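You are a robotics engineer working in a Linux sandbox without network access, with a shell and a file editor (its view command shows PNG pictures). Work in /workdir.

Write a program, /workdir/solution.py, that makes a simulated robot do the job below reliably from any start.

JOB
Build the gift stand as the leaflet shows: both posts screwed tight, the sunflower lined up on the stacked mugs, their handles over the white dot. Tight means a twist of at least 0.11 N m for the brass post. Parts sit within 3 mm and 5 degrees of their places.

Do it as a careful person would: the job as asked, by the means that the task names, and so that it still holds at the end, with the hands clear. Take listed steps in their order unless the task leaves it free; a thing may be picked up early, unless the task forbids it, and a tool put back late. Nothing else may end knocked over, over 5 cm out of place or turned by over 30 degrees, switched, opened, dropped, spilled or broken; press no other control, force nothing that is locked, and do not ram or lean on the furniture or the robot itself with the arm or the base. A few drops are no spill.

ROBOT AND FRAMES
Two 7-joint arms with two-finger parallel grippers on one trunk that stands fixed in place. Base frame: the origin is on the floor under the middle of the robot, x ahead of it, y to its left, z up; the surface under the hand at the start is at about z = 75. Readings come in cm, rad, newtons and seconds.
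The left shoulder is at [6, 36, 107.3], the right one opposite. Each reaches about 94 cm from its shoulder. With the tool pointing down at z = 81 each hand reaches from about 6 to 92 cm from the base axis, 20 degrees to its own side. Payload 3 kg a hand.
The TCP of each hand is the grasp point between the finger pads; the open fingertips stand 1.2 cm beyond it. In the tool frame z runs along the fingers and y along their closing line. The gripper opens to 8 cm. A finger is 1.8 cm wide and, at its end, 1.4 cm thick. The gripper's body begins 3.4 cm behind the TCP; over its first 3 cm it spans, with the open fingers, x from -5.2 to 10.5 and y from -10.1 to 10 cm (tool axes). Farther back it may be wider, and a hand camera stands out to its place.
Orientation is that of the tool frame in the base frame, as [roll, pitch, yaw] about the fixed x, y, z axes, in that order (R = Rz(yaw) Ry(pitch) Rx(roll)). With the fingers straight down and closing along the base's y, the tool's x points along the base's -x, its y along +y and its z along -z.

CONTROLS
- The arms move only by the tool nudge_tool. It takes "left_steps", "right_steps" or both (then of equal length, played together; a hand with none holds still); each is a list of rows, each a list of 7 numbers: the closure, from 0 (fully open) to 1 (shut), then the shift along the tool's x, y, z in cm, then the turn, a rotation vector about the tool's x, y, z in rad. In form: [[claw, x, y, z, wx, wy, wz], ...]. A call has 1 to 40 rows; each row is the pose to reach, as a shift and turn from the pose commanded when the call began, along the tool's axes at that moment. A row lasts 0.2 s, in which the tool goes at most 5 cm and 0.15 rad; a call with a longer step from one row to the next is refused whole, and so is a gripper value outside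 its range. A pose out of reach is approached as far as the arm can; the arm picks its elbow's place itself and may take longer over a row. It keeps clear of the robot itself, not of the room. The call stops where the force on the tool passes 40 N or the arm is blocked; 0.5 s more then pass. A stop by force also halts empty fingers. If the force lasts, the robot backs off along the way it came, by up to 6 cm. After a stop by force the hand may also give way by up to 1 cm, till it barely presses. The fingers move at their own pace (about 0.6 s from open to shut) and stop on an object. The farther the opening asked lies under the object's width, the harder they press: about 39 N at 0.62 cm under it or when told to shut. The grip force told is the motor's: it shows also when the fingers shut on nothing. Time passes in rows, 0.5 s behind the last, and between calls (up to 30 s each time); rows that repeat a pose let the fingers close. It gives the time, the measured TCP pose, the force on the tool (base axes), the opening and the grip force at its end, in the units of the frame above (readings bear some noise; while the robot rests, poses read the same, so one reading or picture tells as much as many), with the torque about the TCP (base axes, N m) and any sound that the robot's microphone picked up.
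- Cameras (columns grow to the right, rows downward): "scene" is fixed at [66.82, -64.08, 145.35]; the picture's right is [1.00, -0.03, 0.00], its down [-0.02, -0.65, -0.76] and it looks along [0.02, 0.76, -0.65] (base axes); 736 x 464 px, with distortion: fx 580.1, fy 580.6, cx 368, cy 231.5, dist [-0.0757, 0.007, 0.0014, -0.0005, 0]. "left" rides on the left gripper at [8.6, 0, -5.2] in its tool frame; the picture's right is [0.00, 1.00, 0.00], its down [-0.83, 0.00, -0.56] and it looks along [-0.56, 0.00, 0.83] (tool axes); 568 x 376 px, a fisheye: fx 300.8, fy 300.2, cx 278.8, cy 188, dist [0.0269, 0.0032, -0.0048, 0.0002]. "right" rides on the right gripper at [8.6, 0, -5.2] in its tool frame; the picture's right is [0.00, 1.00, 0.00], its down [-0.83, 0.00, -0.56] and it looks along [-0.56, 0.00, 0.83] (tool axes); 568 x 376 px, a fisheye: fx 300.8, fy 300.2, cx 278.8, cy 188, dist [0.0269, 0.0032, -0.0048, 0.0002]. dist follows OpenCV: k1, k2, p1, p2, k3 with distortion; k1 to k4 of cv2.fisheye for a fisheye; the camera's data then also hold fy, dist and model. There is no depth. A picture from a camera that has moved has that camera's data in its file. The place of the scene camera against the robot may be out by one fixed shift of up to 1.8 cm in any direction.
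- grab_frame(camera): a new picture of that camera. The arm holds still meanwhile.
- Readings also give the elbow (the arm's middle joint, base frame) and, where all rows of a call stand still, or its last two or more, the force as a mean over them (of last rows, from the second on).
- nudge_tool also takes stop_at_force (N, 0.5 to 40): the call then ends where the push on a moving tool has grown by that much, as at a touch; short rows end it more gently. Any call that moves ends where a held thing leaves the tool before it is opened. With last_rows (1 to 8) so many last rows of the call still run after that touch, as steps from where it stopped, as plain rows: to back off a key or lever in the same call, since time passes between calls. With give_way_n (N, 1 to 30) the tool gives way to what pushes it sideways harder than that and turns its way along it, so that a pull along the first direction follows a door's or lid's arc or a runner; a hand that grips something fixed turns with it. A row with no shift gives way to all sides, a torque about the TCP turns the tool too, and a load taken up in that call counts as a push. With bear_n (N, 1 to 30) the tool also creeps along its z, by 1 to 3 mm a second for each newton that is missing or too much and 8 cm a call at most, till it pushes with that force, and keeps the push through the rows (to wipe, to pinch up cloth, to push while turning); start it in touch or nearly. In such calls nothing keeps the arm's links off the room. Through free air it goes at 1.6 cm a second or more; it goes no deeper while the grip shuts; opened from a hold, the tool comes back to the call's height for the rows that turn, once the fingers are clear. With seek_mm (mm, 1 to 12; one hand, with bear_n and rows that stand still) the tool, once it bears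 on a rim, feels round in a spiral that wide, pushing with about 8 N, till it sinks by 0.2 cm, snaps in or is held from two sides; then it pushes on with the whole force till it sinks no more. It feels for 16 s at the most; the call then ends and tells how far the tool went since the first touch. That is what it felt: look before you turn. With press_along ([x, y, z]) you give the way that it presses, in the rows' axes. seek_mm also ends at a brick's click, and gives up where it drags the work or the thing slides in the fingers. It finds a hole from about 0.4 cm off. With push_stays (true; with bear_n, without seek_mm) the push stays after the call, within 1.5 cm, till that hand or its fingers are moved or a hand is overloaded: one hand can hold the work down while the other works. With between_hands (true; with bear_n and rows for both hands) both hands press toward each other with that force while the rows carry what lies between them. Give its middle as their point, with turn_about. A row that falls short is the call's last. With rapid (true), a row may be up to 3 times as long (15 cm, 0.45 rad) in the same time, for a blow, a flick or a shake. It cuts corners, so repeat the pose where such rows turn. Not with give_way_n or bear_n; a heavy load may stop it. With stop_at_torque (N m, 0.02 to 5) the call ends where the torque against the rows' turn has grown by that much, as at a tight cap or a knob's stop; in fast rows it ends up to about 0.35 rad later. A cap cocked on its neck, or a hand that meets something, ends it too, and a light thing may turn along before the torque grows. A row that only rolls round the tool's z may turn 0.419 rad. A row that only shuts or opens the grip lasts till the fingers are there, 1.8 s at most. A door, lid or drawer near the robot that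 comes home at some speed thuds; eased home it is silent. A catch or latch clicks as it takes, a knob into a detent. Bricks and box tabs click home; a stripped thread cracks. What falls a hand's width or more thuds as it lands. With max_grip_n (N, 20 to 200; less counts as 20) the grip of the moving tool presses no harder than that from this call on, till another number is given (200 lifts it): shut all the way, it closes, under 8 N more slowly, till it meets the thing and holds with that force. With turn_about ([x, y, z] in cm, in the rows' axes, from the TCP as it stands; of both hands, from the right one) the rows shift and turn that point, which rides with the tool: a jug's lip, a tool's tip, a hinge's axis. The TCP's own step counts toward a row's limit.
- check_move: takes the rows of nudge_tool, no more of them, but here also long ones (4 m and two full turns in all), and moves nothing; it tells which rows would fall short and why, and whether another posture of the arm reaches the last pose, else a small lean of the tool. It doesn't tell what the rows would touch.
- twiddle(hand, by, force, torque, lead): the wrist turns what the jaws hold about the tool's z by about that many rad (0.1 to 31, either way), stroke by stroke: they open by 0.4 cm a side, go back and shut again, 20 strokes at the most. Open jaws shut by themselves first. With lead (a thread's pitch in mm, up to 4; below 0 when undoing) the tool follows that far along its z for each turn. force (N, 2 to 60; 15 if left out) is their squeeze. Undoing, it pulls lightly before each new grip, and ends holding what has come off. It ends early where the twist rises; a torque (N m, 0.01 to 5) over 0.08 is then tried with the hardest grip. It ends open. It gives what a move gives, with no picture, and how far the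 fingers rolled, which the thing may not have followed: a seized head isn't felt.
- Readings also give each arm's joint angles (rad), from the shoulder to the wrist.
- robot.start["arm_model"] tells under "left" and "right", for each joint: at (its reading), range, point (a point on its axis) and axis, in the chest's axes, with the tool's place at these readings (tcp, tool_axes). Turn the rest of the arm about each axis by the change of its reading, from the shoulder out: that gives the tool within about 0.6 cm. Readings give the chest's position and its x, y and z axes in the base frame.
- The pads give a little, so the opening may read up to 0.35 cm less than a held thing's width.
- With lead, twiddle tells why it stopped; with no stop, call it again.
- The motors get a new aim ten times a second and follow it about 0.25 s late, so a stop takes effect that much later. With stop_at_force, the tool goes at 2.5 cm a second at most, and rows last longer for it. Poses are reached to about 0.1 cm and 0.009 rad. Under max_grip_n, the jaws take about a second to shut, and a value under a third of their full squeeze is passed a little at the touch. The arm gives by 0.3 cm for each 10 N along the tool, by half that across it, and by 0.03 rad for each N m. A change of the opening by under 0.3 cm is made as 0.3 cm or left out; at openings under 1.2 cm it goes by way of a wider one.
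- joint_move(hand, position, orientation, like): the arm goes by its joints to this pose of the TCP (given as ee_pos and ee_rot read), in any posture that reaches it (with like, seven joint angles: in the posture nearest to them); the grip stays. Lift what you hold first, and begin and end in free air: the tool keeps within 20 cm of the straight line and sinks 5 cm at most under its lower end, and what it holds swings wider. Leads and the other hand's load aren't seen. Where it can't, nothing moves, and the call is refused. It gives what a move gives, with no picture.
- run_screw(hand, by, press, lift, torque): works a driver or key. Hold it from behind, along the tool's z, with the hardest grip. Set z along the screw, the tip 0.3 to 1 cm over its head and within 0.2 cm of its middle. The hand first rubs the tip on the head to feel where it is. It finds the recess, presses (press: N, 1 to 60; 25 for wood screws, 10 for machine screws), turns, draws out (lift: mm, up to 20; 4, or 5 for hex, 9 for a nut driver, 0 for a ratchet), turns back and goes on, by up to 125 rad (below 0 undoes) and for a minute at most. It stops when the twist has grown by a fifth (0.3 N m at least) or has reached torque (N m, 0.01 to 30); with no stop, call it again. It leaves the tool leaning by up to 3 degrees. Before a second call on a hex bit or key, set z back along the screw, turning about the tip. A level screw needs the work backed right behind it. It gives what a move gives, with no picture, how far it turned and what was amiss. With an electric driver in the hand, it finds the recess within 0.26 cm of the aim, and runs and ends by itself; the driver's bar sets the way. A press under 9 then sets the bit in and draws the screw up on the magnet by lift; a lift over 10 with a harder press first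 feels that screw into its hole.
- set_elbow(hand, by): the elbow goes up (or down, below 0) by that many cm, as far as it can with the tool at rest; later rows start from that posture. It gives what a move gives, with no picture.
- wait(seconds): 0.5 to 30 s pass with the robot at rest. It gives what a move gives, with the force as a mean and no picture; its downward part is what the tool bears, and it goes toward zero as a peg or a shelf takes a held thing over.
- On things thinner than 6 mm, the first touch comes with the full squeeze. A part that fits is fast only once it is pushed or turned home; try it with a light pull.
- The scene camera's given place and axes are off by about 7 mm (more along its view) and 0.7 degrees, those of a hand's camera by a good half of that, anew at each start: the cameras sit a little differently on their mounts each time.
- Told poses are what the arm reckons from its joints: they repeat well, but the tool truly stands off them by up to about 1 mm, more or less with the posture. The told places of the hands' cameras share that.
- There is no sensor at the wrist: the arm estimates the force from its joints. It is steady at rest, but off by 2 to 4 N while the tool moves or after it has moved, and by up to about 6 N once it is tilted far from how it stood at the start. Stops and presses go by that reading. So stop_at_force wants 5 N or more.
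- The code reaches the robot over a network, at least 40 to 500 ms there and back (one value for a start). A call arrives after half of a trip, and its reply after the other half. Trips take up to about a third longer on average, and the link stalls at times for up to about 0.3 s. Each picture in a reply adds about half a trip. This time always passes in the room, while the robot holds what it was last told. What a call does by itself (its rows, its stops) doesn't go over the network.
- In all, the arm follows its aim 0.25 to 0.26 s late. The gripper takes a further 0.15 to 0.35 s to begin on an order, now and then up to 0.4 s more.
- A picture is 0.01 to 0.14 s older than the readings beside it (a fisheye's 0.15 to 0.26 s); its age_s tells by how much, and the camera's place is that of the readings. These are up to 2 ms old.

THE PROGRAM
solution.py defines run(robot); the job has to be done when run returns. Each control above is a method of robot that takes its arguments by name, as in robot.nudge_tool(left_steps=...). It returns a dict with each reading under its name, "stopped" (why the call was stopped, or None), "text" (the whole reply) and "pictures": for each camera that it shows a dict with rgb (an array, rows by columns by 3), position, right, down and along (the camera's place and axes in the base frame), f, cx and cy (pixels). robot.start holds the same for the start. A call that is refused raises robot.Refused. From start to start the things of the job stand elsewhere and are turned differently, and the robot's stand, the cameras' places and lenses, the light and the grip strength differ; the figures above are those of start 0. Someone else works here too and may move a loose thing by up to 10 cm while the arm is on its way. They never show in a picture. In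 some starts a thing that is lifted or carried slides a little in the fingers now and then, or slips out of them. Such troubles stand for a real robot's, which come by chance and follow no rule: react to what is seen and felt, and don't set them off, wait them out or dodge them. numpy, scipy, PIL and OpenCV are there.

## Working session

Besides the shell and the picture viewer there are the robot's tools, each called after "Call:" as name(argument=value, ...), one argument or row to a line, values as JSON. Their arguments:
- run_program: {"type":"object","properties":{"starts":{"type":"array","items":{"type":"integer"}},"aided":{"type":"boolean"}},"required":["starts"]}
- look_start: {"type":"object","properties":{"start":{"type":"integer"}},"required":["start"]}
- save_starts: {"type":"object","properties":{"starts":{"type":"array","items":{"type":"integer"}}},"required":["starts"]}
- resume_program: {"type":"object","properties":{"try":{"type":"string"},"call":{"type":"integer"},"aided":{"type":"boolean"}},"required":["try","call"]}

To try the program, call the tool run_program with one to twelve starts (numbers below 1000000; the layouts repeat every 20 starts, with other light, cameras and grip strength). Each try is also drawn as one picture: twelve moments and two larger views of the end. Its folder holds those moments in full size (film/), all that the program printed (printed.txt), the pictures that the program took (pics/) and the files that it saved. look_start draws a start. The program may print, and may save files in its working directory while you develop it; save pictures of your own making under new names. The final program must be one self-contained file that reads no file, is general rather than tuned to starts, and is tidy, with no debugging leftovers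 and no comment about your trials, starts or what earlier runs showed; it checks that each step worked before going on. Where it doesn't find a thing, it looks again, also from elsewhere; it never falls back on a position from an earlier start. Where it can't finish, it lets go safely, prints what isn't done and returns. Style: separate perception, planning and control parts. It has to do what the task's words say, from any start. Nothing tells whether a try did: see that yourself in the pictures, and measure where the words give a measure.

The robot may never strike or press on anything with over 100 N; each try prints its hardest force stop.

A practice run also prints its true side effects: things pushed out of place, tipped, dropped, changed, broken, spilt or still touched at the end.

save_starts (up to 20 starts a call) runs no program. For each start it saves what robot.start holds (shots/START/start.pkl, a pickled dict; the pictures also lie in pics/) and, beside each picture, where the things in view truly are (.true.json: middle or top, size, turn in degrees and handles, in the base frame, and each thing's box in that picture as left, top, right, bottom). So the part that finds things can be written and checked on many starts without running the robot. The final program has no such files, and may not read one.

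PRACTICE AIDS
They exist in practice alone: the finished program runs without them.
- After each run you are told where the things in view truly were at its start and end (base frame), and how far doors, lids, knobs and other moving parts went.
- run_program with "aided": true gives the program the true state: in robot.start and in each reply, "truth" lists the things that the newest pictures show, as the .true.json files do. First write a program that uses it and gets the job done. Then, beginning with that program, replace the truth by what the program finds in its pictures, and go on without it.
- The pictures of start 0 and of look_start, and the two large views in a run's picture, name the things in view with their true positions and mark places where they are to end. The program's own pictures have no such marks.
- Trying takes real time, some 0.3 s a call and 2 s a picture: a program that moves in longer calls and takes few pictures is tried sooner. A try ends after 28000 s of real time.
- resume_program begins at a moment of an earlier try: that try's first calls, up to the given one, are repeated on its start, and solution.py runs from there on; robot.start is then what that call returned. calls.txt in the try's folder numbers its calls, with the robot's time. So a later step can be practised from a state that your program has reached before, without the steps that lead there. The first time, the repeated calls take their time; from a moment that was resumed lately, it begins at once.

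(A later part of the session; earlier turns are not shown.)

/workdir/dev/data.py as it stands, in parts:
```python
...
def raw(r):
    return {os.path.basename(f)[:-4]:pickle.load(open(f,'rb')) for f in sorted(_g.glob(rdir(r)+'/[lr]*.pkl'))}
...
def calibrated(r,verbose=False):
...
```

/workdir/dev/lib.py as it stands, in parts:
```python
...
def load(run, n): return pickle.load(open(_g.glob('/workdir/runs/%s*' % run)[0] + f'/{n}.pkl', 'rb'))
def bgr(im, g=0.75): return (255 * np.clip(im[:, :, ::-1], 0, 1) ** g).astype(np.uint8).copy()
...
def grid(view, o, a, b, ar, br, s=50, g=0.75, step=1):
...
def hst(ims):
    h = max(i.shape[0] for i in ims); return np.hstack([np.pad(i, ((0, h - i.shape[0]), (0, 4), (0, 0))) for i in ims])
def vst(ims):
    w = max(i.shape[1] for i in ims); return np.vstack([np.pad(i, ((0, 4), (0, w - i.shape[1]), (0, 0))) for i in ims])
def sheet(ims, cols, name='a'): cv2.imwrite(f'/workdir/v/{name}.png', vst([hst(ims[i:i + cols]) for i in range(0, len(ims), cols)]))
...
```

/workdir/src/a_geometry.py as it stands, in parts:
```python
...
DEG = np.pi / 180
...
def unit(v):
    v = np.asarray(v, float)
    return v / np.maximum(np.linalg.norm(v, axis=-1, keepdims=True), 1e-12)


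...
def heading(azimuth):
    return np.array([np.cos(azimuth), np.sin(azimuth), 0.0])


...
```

```bash
cd /workdir; cat dev/lib.py dev/data.py dev/pfit.py dev/hand1.py dev/e2.py; cat py
```

```text
import glob as _g, pickle, sys, time
for _f in sorted(_g.glob('/workdir/src/*.py')): exec(compile(open(_f).read(), _f, 'exec'))
np.set_printoptions(precision=2, suppress=True, linewidth=180)
def load(run, n): return pickle.load(open(_g.glob('/workdir/runs/%s*' % run)[0] + f'/{n}.pkl', 'rb'))
def bgr(im, g=0.75): return (255 * np.clip(im[:, :, ::-1], 0, 1) ** g).astype(np.uint8).copy()
def overlay(view, things, sc=3, crop=True, pad=15, size=None):
    trs = [trace(view, t) for t in things]
    px = np.concatenate([t.pixels for t in trs] + [view.project(t.surface()) for t in things if crop == 'all'])
    h, w = view.image.shape[:2]; x0, y0, x1, y1 = 0, 0, w, h
    if crop and len(px):
        x0, y0 = np.clip(px.min(0) - pad, 0, [w - 2, h - 2]).astype(int); x1, y1 = np.clip(px.max(0) + pad, [x0 + 1, y0 + 1], [w, h]).astype(int)
    if size: sc = min(size[0] / (x1 - x0), size[1] / (y1 - y0))
    im = cv2.resize(bgr(view.image[y0:y1, x0:x1]), None, fx=sc, fy=sc, interpolation=cv2.INTER_CUBIC)
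    for t in trs:
        if not len(t.points): continue
        m, c = nearest_edges(view, t, 2)
        for p, mi, ci in zip(t.pixels, m, c):
            q = ((p - [x0, y0] + 0.5) * sc - 0.5)
            cv2.circle(im, tuple((q * 16).astype(int).tolist()), 18, (0, 255, 0) if ci > 0.3 and abs(mi) < 0.9 else (0, 0, 255), -1, cv2.LINE_AA, 4)
    if size: im = np.pad(im, ((0, max(0, size[1] - im.shape[0])), (0, max(0, size[0] - im.shape[1])), (0, 0)))[:size[1], :size[0]]
    return im
def grid(view, o, a, b, ar, br, s=50, g=0.75, step=1):
    o, a, b = map(lambda x: np.array(x, float), (o, a, b))
    P = o + (ar[0] + np.arange(int((ar[1] - ar[0]) * s)) / s)[None, :, None] * a + (br[1] - np.arange(int((br[1] - br[0]) * s)) / s)[:, None, None] * b
    im = bgr(cv2.remap(view.image, view.project(P).astype(np.float32), None, cv2.INTER_CUBIC), g)
    for u in range(int(np.ceil(ar[0])), int(ar[1]) + 1, step):
        x = int(round((u - ar[0]) * s)); cv2.putText(im, str(u), (x + 2, 12), 0, 0.4, (0, 255, 255), 1)
        for v in range(int(np.ceil(br[0])), int(br[1]) + 1, step): cv2.drawMarker(im, (x, int(round((br[1] - v) * s))), (0, 0, 255), 0, 5, 1)
    for v in range(int(np.ceil(br[0])), int(br[1]) + 1, step): cv2.putText(im, str(v), (2, int((br[1] - v) * s) - 2), 0, 0.4, (0, 255, 255), 1)
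    return im
def hst(ims):
    h = max(i.shape[0] for i in ims); return np.hstack([np.pad(i, ((0, h - i.shape[0]), (0, 4), (0, 0))) for i in ims])
def vst(ims):
    w = max(i.shape[1] for i in ims); return np.vstack([np.pad(i, ((0, 4), (0, w - i.shape[1]), (0, 0))) for i in ims])
def sheet(ims, cols, name='a'): cv2.imwrite(f'/workdir/v/{name}.png', vst([hst(ims[i:i + cols]) for i in range(0, len(ims), cols)]))
def tw(f): return np.r_[f[:3, 3], rotvec_of(f) / DEG]
from lib import *
import os,copy
RUNS={'006':0,'013':0,'014_start1/':5,'014_start7/':10,'014_start10/':0,'014_start15/':0,'014_start16/':0,'014_start19/':0}
def rdir(r): return _g.glob('/workdir/runs/%s*'%r.rstrip('/') if not r.endswith('/') else '/workdir/runs/'+r)[0]
import glob as _g
def raw(r):
    return {os.path.basename(f)[:-4]:pickle.load(open(f,'rb')) for f in sorted(_g.glob(rdir(r)+'/[lr]*.pkl'))}
def tool_of(v):
    a=np.arctan2(.56,.83); a=0.5970
    return v.told@inverse(pose((8.6,0,-5.2),np.array([[0,1,0],[-np.cos(a),0,-np.sin(a)],[-np.sin(a),0,np.cos(a)]]).T))
def calibrated(r,verbose=False):
    D=raw(r); M={'l':Offset(),'r':Offset()}
    V={n:View(d,M[n[0]]) for n,d in D.items()}
    base=Thing('base',BASE,upright((81.9,3.5+RUNS[r],77)))
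    use=[n for n in V if len(trace(V[n],base).points)>150 and n not in ('l9','l10','l11','l14') and not (r=='006' and n in('r0','r1'))]
    fit([(V[n],base) for n in use],{M['l']:spread(.4,.8,.01,.01),M['r']:spread(.4,.8,.01,.01)},(14,14,12,10,8,6,5,4,3))
    use=[n for n in use if support([V[n]],base)>0.4]
    sp={M['l']:spread(.4,.8,.01,.01),M['r']:spread(.4,.8,.01,.01),base:spread(1,1,.001,.05)}
    sp.update({V[n].offset:spread(.06,.06,.001,.001) for n in use})
    pairs=[(V[n],base) for n in use]
    fit(pairs,sp,(3,2,2))
    for n in use:
        v=copy.copy(V[n]); v.offset=Offset(); pairs.append((v,Thing('p',PADS,tool_of(v))))
        V[n].offset.frame=pose()
    fit(pairs,sp,(8,6,5,4,3,2,2,2))
    if verbose:
        print(r,'base',tw(base.frame),'L',tw(M['l'].frame),'R',tw(M['r'].frame),[(n,round(float(support([V[n]],base)),1)) for n in use if support([V[n]],base)<.8],len(use))
    truth={}
    for d in D.values():
        for t in d['truth'] or []: truth[(t['name'],tuple(np.round(t['centre'])))]=t
    return V,base,list(truth.values()),use
if __name__=='__main__':
    for r in RUNS: calibrated(r,True)
from data import *
def pfit(pairs, spreads, build, params, lens=None, reaches=(3,2,2,2,2), sig=0.2):
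    """joint fit of poses, shape params (dict) and optional lens groups {key:[views]}"""
    things={t for _,t in pairs if getattr(t,'par',True)}
    starts = {item: item.frame.copy() for item in spreads}
    slots = {item: slice(6 * i, 6 * i + 6) for i, item in enumerate(spreads)}
    n0=6*len(spreads); keys=list(params); lens=lens or {}; n1=n0+len(keys)
    st=np.r_[1 / np.maximum(np.concatenate(list(spreads.values())), 1e-5) ** 2,[1/sig**2]*len(keys),[1/3**2]*(3*len(lens))]
    values=np.zeros(len(st)); p0=dict(params); l0={v:list(v.lens) for vs in lens.values() for v in vs}
    for reach in reaches:
        shape=build(**params); alts=[build(**{**params,k:params[k]+0.003}).outline for k in keys]
        for t in things: t.shape=shape
        N,b=np.diag(st),-st*values; ms=[]
        for view,thing in pairs:
            tr=trace(view,thing)
            if not len(tr.points): continue
            m,c=nearest_edges(view,tr,reach)
            moved=view.project(tr.points[:,None]+0.01*np.eye(3))-tr.pixels[:,None]; pull=np.einsum('ijk,ik->ij',moved,tr.normals)/0.01
            rows=np.zeros((len(m),len(st)))
            for item,frame,sign in ((thing,thing.frame,1),(view.mount,view.frame,-1),(view.offset,view.frame,-1)):
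                if item in slots: rows[:,slots[item]]=sign*leverage(pull,tr.points,frame)
            if thing in things:
                o=shape.outline[tr.rows]
                for j,a in enumerate(alts):
                    a=a[tr.rows]; rows[:,n0+j]=(np.sum(pull*((a['centre']-o['centre'])@thing.frame[:3,:3].T),1)+np.linalg.norm(pull,axis=1)*(a['radius']-o['radius']))/0.003
            for j,vs in enumerate(lens.values()):
                if view in vs:
                    rows[:,n1+3*j]=np.sum((tr.pixels-view.lens[3:5])*tr.normals,1)/300; rows[:,n1+3*j+1:n1+3*j+3]=tr.normals
            w=c/(1+(m/(0.15*reach**1.7))**2); N+=rows.T@(rows*w[:,None]); b+=rows.T@(w*m); ms+=list(m[c>.5])
        values+=np.linalg.solve(N,b)
        for item,s in starts.items(): item.frame=s@twist(values[slots[item]])
        for j,k in enumerate(keys): params[k]=p0[k]+values[n0+j]
        for j,vs in enumerate(lens.values()):
            for v in vs: d=values[n1+3*j:n1+3*j+3]; v.lens=[l0[v][0],l0[v][1]+d[0],l0[v][2]+d[0],l0[v][3]+d[1],l0[v][4]+d[2],l0[v][5]]
    sd=np.sqrt(np.diag(np.linalg.inv(N)))
    print(' '.join('%s=%.3f(%.3f)'%(k,params[k],sd[n0+j]) for j,k in enumerate(keys)),'| mad px %.3f'%np.median(np.abs(ms)))
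    if lens: print({k:values[n1+3*j:n1+3*j+3].round(1).tolist() for j,k in enumerate(lens)})
    return params


import pickle
np.set_printoptions(precision=2, suppress=True, linewidth=200)
class Hand0(Arm):
    def __init__(self, robot, side):
        self.robot, self.side = robot, side
        self.sign = 1 if side == 'left' else -1
        self.closure = 0.0
        self.read(robot.start); self.aim = self.pose.copy()
    def read(self, d):
        s = self.side
        self.d = d
        self.pose = pose(d[s + '_ee_pos'], Rotation.from_euler('xyz', d[s + '_ee_rot']).as_matrix())
        self.q = np.array(d[s + '_joint angles']); self.width = d[s + '_grip_width']
        self.force = np.array(d[s + '_force']); self.torque = np.array(d[s + '_wrist_torque']); self.gf = d[s + '_grasp_force']
        return d
    def rows(self, poses, closures):
        rel = [inverse(self.aim) @ p for p in poses]
        return [[float(c), *map(float, r[:3, 3]), *map(float, rotvec_of(r))] for r, c in zip(rel, closures)]
    def run(self, poses, closures=None, **kw):
        closures = [self.closure] * len(poses) if closures is None else closures
        for i in range(0, len(poses), 40):
            rows = self.rows(poses[i:i + 40], closures[i:i + 40])
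            d = self.read(self.robot.nudge_tool(**{self.side + '_steps': rows}, **kw))
            self.closure = rows[-1][0]; self.aim = poses[i:i + 40][-1].copy()
            if d['stopped'] or gap(self.aim, self.pose)[0] > 0.5 or gap(self.aim, self.pose)[1] > 0.04 or 'bear_n' in kw or 'give_way_n' in kw:
                print('   off:', np.round(gap(self.aim, self.pose), 2), str(d['stopped'])[:100])
                self.aim = self.pose.copy()
                break
        return d
    def go(self, *ways, step=3.5, turn=0.13, **kw): return self.run(self.path([self.aim, *ways], step, turn), **kw)
    def check(self, *ways):
        ps = self.path([self.aim, *ways], 20, 0.5)
        return self.robot.check_move(**{self.side + '_steps': self.rows(ps, [self.closure] * len(ps))})
    def grip(self, width, **kw): return self.run([self.aim], [1 - width / 8], **kw)
    def snap(self, name=None, cam=None):
        d = self.robot.grab_frame(camera=cam or self.side); pic = d['pictures'][cam or self.side]
        self.truth = d.get('truth')
        keep = {k: v for k, v in self.d.items() if k not in ('pictures', 'truth')}
        if name: pickle.dump(dict(pic, T=self.pose, width=self.width, truth=d.get('truth'), reply=keep, side=self.side), open(name + '.pkl', 'wb'))
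        return pic
def near(truth, name, p):
    c = [t for t in truth or [] if name in t['name']]
    if not c: return None
    t = min(c, key=lambda t: np.linalg.norm(np.array(t['centre']) - p))
    return t['centre'], t['yaw'], t['tilt'], t['foot_top_z']
A = lambda p, az, pi, up=True: pose(p, tool_axes(az * DEG, pi * DEG, up))
def eye_pose(eye, az, pi, up):
    R = tool_axes(az * DEG, pi * DEG, up); return pose(np.array(eye, float) - R @ [8.6, 0, -5.2], R)
def run(robot):
    L, R = Hand0(robot, 'left'), Hand0(robot, 'right')
    s = [t for t in robot.start['truth'] if 'brass post' in t['name']][0]['centre'][1] + 17
    x0, y0 = 81.9, 3.5 + s
    L.snap('l0'); R.snap('r0')
    R.go(A([48, -38, 106], 0, 0, False))
    for n, e, az, pi, up in (('l1', (-20, 8, 106), -15, 0, 0), ('l2', (-6, 18, 107), -105, 0, 0), ('l3', (-2, 14, 112), -10, 34, 1), ('l4', (-16, 10, 109), -10, 34, 1)):
        L.go(eye_pose(np.add(e, (x0, y0, 0)), az, pi, up)); robot.wait(seconds=0.5); L.snap(n)
    L.go(A([50, 42, 106], 0, 34))
    for n, e, az, pi, up in (('r1', (-24, -24, 106), 30, 0, 0), ('r2', (-10, -34, 108), 100, 0, 0), ('r3', (-2, -12, 113), 15, 34, 1), ('r4', (-15, -10, 110), 15, 34, 1)):
        R.go(eye_pose(np.add(e, (x0, y0, 0)), az, pi, up)); robot.wait(seconds=0.5); R.snap(n)
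    if abs(robot.start['left_ee_pos'][0] - 59.92) < .02:
        R.go(A([58, -8, 104], 0, 0, True))
        L.go(eye_pose((58, 16, 108), -90, 45, False))
        for k, (az, w) in enumerate(((0, 8), (90, 8), (90, 3), (90, 0), (45, 0))):
            R.go(A([58, -8, 104], -az, 0, True)); R.grip(w); robot.wait(seconds=0.5); L.snap('g%d' % k)
        R.go(A([58, -8, 108], 90, 60, False)); R.grip(3); robot.wait(seconds=0.5); L.snap('g5')
#!/bin/bash
cd /workdir; PYTHONPATH=$PYTHONPATH:/workdir/dev:/workdir OMP_NUM_THREADS=1 OPENBLAS_NUM_THREADS=1 exec python3 "$@"
```

View /workdir/start0/pics/000_scene.png

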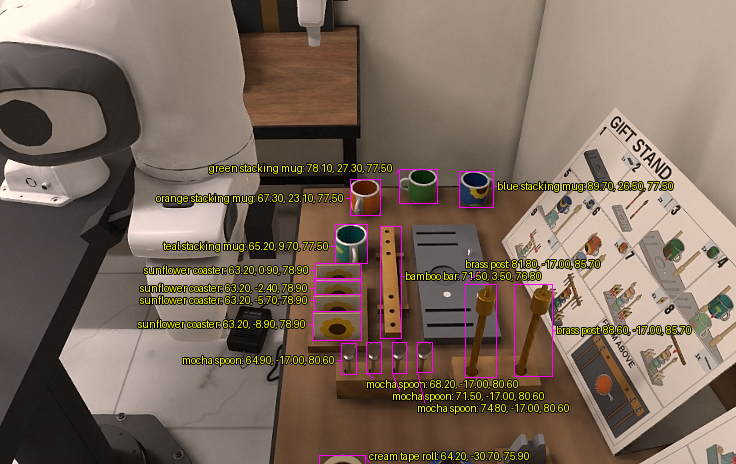

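```bash
cd /workdir; ls shots/0 shots/0/pics; python3 -c "
import json
d=json.load(open('shots/0/pics/000_scene.true.json'))
for t in (d if isinstance(d,list) else d.get('things',d)): print(t)
" | cut -c1-330; cat dev/mont.py
```

```text
shots/0:
pics
start.pkl

shots/0/pics:
000_left.json
000_left.png
000_left.true.json
000_right.json
000_right.png
000_right.true.json
000_scene.json
000_scene.png
000_scene.true.json
{'name': 'green stacking mug', 'centre': [78.1, 27.3, 77.5], 'size': [7.2, 5.5, 5.0], 'yaw': 169.0, 'tilt': 0, 'foot_top_z': [75.0, 80.0], 'box': [399, 169, 437, 203]}
{'name': 'teal stacking mug', 'centre': [65.2, 9.7, 77.5], 'size': [7.2, 5.5, 5.0], 'yaw': -80.0, 'tilt': 0, 'foot_top_z': [75.0, 80.0], 'box': [335, 224, 367, 263]}
{'name': 'blue stacking mug', 'centre': [89.7, 26.5, 77.5], 'size': [7.2, 5.5, 5.0], 'yaw': 25.0, 'tilt': 0, 'foot_top_z': [75.0, 80.0], 'box': [459, 171, 493, 207]}
{'name': 'orange stacking mug', 'centre': [67.3, 23.1, 77.5], 'size': [7.2, 5.5, 5.0], 'yaw': -113.0, 'tilt': 0, 'foot_top_z': [75.0, 80.0], 'box': [350, 179, 380, 215]}
{'name': 'bamboo bar', 'centre': [71.5, 3.5, 76.8], 'size': [24.4, 2.4, 1.2], 'yaw': -90.0, 'tilt': 0, 'foot_top_z': [76.2, 77.4], 'box': [380, 226, 401, 338]}
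{'name': 'sunflower coaster', 'centre': [63.2, 0.9, 78.9], 'size': [7.0, 7.0, 0.5], 'yaw': 90.0, 'tilt': 90, 'foot_top_z': [75.4, 82.4], 'box': [315, 263, 361, 281]}
{'name': 'mocha spoon', 'centre': [64.9, -17.0, 80.6], 'size': [1.3, 1.9, 10.4], 'yaw': -90.0, 'tilt': 2, 'foot_top_z': [75.4, 85.8], 'box': [341, 343, 356, 374]}
{'name': 'sunflower coaster', 'centre': [63.2, -2.4, 78.9], 'size': [7.0, 7.0, 0.5], 'yaw': 90.0, 'tilt': 90, 'foot_top_z': [75.4, 82.4], 'box': [314, 278, 361, 294]}
{'name': 'mocha spoon', 'centre': [68.2, -17.0, 80.6], 'size': [1.3, 1.9, 10.4], 'yaw': -90.0, 'tilt': 2, 'foot_top_z': [75.4, 85.8], 'box': [366, 342, 381, 373]}
{'name': 'sunflower coaster', 'centre': [63.2, -5.7, 78.9], 'size': [7.0, 7.0, 0.5], 'yaw': 90.0, 'tilt': 90, 'foot_top_z': [75.4, 82.4], 'box': [314, 294, 361, 311]}
{'name': 'mocha spoon', 'centre': [71.5, -17.0, 80.6], 'size': [1.3, 1.9, 10.4], 'yaw': -90.0, 'tilt': 2, 'foot_top_z': [75.4, 85.8], 'box': [392, 342, 406, 373]}
{'name': 'sunflower coaster', 'centre': [63.2, -8.9, 78.9], 'size': [7.0, 7.0, 0.5], 'yaw': -90.0, 'tilt': 90, 'foot_top_z': [75.4, 82.4], 'box': [312, 311, 361, 340]}
{'name': 'mocha spoon', 'centre': [74.8, -17.0, 80.6], 'size': [1.3, 1.9, 10.4], 'yaw': -90.0, 'tilt': 2, 'foot_top_z': [75.4, 85.8], 'box': [417, 342, 432, 372]}
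{'name': 'brass post', 'centre': [81.8, -17.0, 85.7], 'size': [2.2, 2.2, 20.6], 'yaw': -90.0, 'tilt': 0, 'foot_top_z': [75.4, 96.0], 'box': [465, 284, 496, 377]}
{'name': 'brass post', 'centre': [88.6, -17.0, 85.7], 'size': [2.2, 2.2, 20.6], 'yaw': -90.0, 'tilt': 0, 'foot_top_z': [75.4, 96.0], 'box': [514, 284, 552, 376]}
{'name': 'cream tape roll', 'centre': [64.2, -30.7, 75.9], 'size': [5.8, 5.8, 1.9], 'yaw': -90.0, 'tilt': 0, 'foot_top_z': [75.0, 76.9], 'box': [319, 455, 365, 474]}
import sys,pickle,cv2,numpy as np,glob
run=glob.glob('runs/%s*'%sys.argv[1])[0]; cols=int(sys.argv[2]); sc=float(sys.argv[3]); names=sys.argv[4:]
ims=[]
for n in names:
    try: im=pickle.load(open(f'{run}/{n}.pkl','rb'))['rgb'][:,:,::-1]
    except FileNotFoundError: im=cv2.imread(glob.glob(f'{run}/pics/{n}*.png')[0])
    im=cv2.resize(im,(int(568*sc),int(376*sc)),interpolation=cv2.INTER_CUBIC)
    im=(255*(im/255.)**0.75).astype(np.uint8)
    cv2.putText(im,n,(5,20),0,0.7,(0,255,255),2); ims.append(im)
while len(ims)%cols: ims.append(ims[0]*0)
cv2.imwrite('v/a.png',np.vstack([np.hstack(ims[i:i+cols]) for i in range(0,len(ims),cols)]))
```

```bash
cd /workdir; ./py dev/mont.py 006 4 0.85 l0 l1 l2 l3 l4 l5 l6 l7 l8 l9 l10 l11 l12 l13 l14 r2; cp v/a.png v/b.png; ./py dev/mont.py 014_start1/ 3 1.1 l1 l2 l3 l4 r1 r2 r3 r4 r0 2>/dev/null || ls runs/014_start1
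```

```text
calls.txt
film
film.png
l0.pkl
l1.pkl
l2.pkl
l3.pkl
l4.pkl
pics
printed.txt
r0.pkl
r1.pkl
r2.pkl
r3.pkl
r4.pkl
solution.py
```

View /workdir/v/b.png

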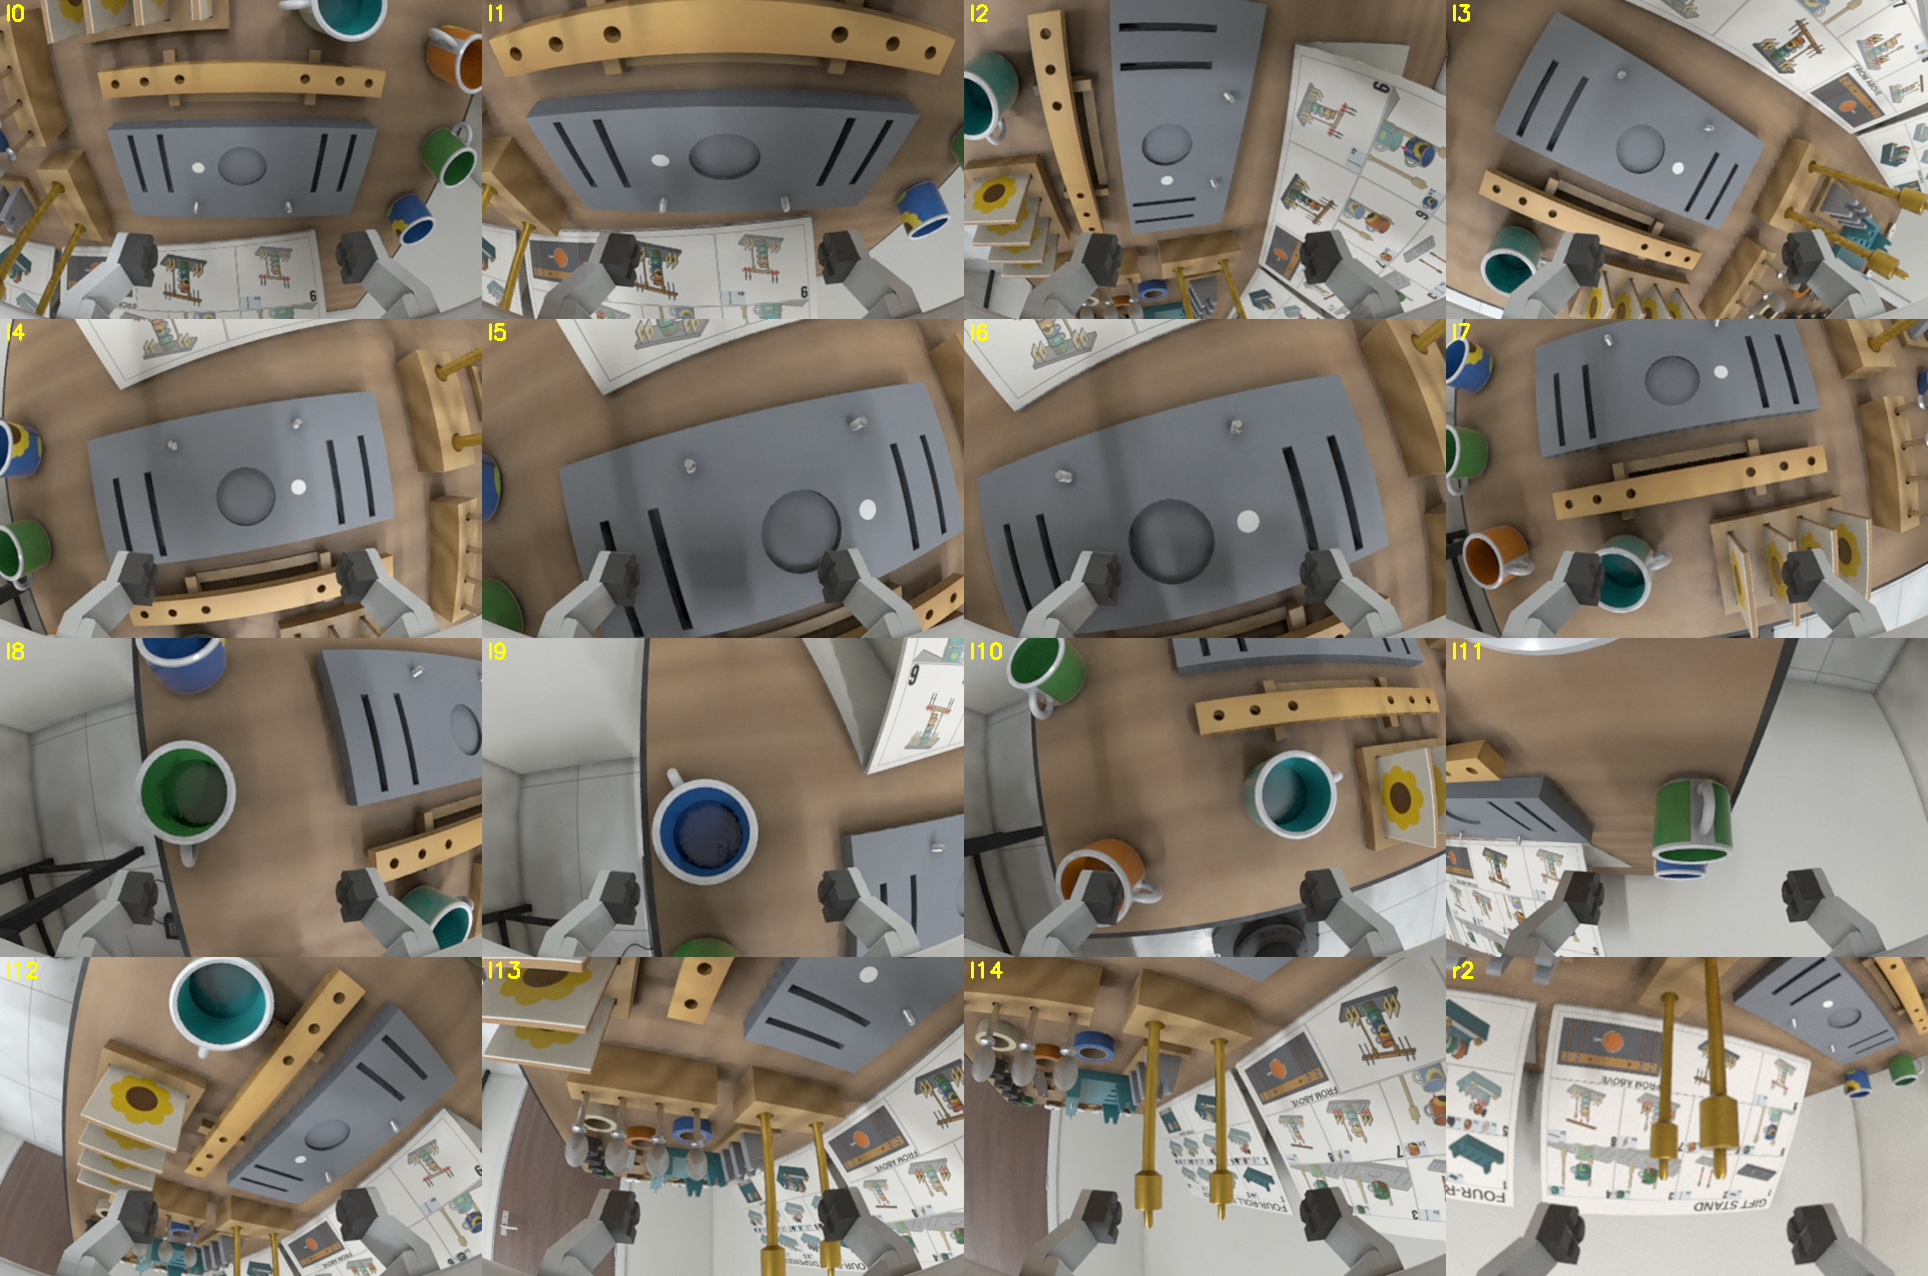

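```bash
cd /workdir; cat > /tmp/m.py <<'E'
from data import *
ims=[]
for r in ('014_start1/','014_start15/','014_start10/','014_start7/'):
    D=raw(r)
    for n in ('l1','r1','r2','r4'): ims.append(cv2.resize(bgr(D[n]['rgb']/255.),None,fx=.85,fy=.85,interpolation=cv2.INTER_AREA))
sheet(ims,4)
E
./py /tmp/m.py
```

```text
(no output)
```

View /workdir/v/a.png

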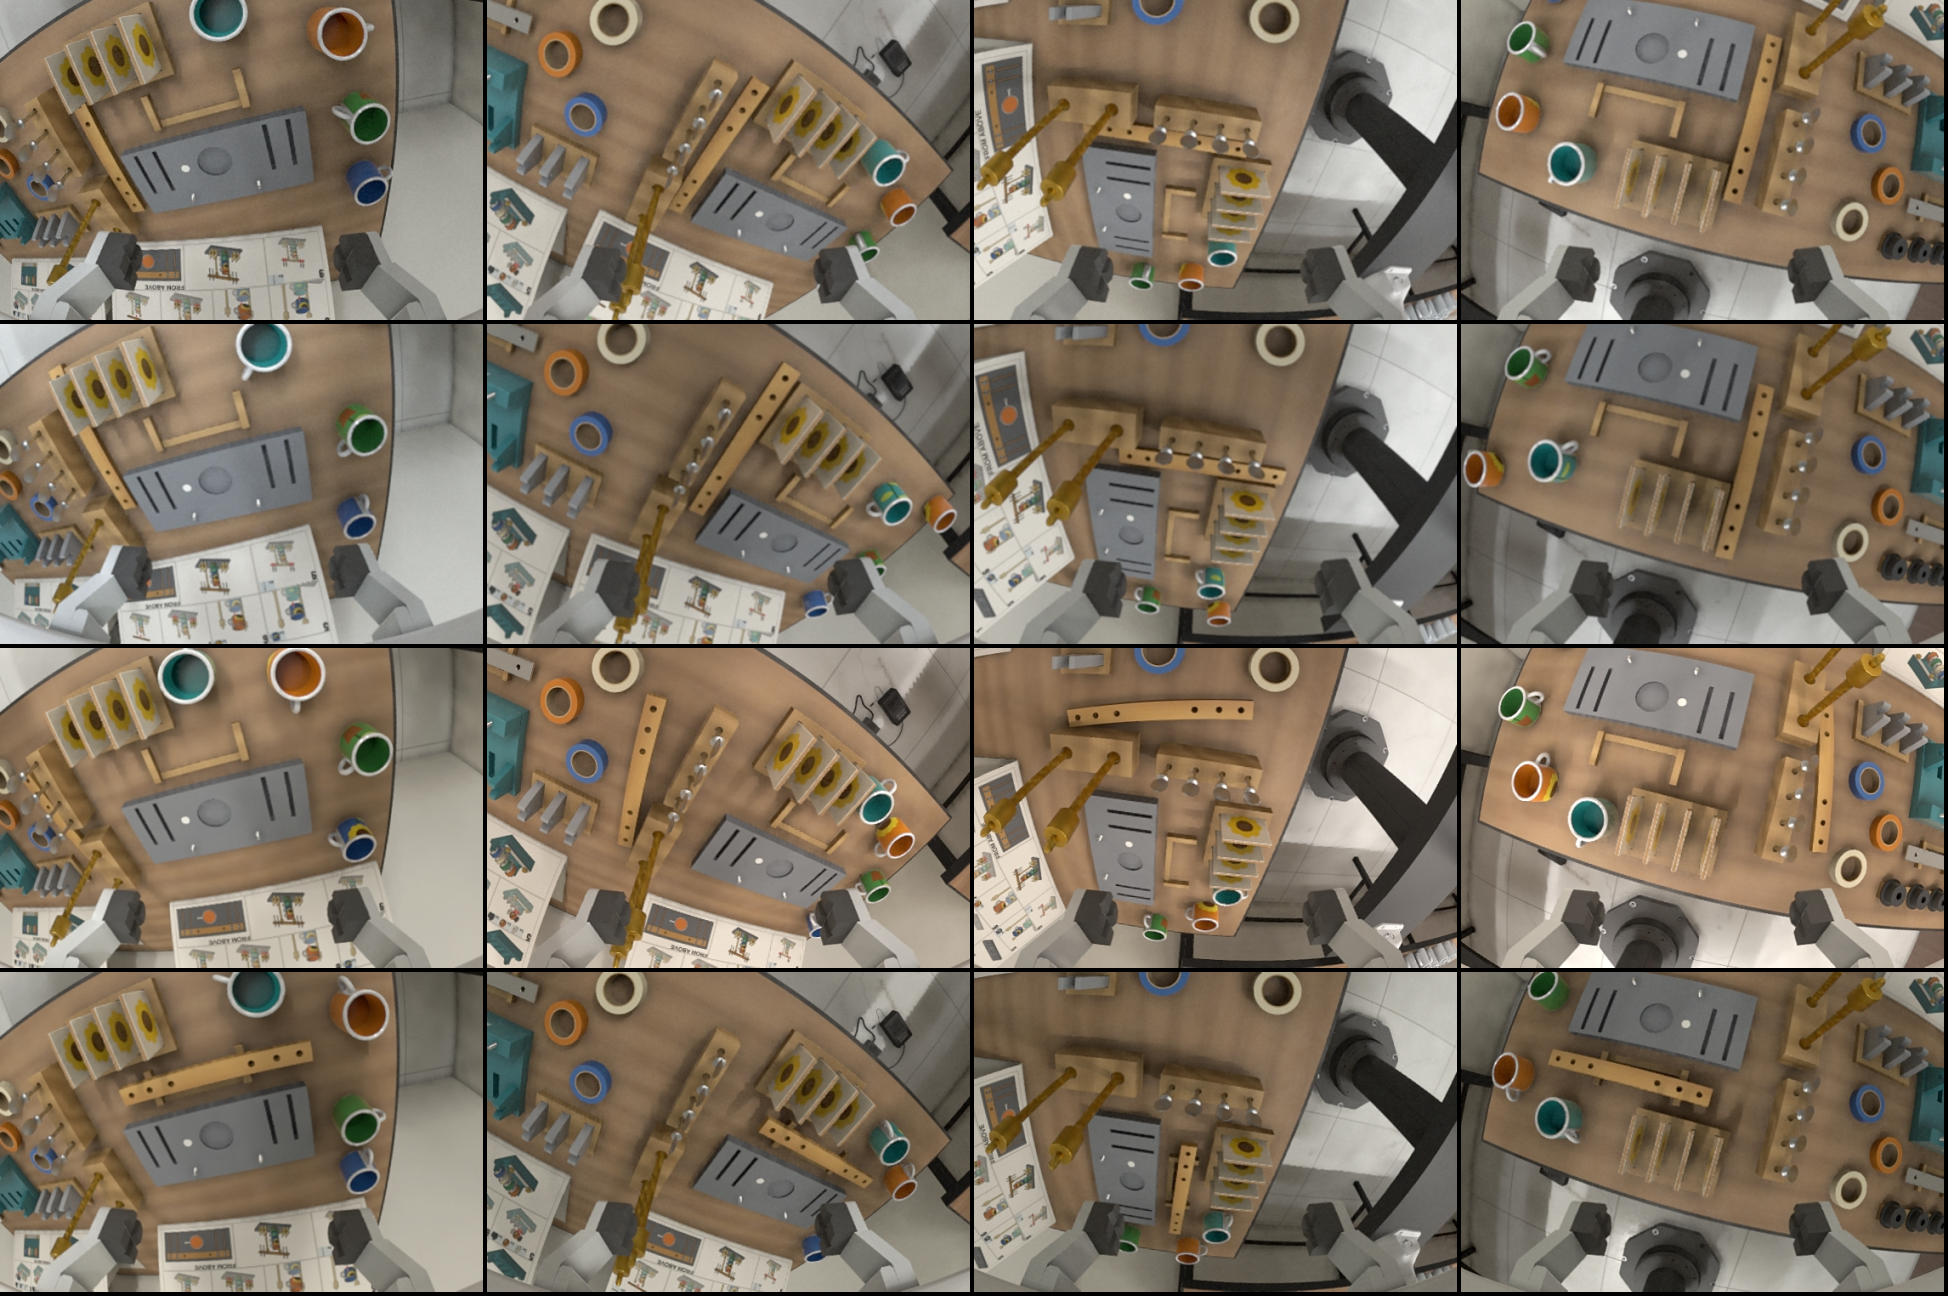

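```bash
cd /workdir; cat > /tmp/m.py <<'E'
from data import *
V,base,truth,use=calibrated('006')
for t in truth:
    if 'mug' in t['name']: print(t['name'],t['centre'],t['yaw'])
def side(n,p,ar,br,s=45):
    v=V[n]; d=unit((np.array(p)-v.eye)*[1,1,0]); print(n,v.eye)
    return grid(v,p,np.cross(d,Z),Z,ar,br,s)
g=np.array([78.1,27.3,75])-0.85*heading(169*DEG)
ims=[side('l11',g,(-4,4),(-1,7),55),side('l14',(81.8,-17,75.4),(-2.5,2.5),(12,22)),side('r2',(81.8,-17,75.4),(-2.5,2.5),(12,22))]
for n in ('r3','r4','r5','l13'): 
    ims.append(side(n,(68.2,-17,75.4),(-2.5,2.5),(2,12)))
b=np.array([89.7,26.5,75])-0.85*heading(25*DEG)
ims2=[grid(V['l1'],b,heading(25*DEG),Z,(-4,6),(-1,6),50)]
t=np.array([65.2,9.7,75])-0.85*heading(-80*DEG)
for n in ('l0','l7','l2'): ims2.append(grid(V[n],t,heading(-80*DEG),Z,(-3,6),(-1,6),50))
cv2.imwrite('v/a.png',vst([hst(ims),hst(ims2)]))
E
./py /tmp/m.py; cp v/a.png v/b.png;  ./py dev/mont.py 006 3 1 r0 r1 r3 r4 r5 r2
```

```text
green stacking mug [78.1, 27.3, 77.5] 169.0
teal stacking mug [65.2, 9.7, 77.5] -80.0
blue stacking mug [89.7, 26.5, 77.5] 25.0
orange stacking mug [67.3, 23.1, 77.5] -113.0
orange stacking mug [60.9, 23.9, 77.5] -112.0
l11 [61.81 26.54 83.94]
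l14 [75.54  1.99 90.96]
r2 [ 71.17 -25.36  96.37]
r3 [ 70.35 -16.83  97.6 ]
r4 [64.39 -4.65 94.77]
r5 [ 85.32 -16.86 108.58]
l13 [69.53  2.98 89.93]
```

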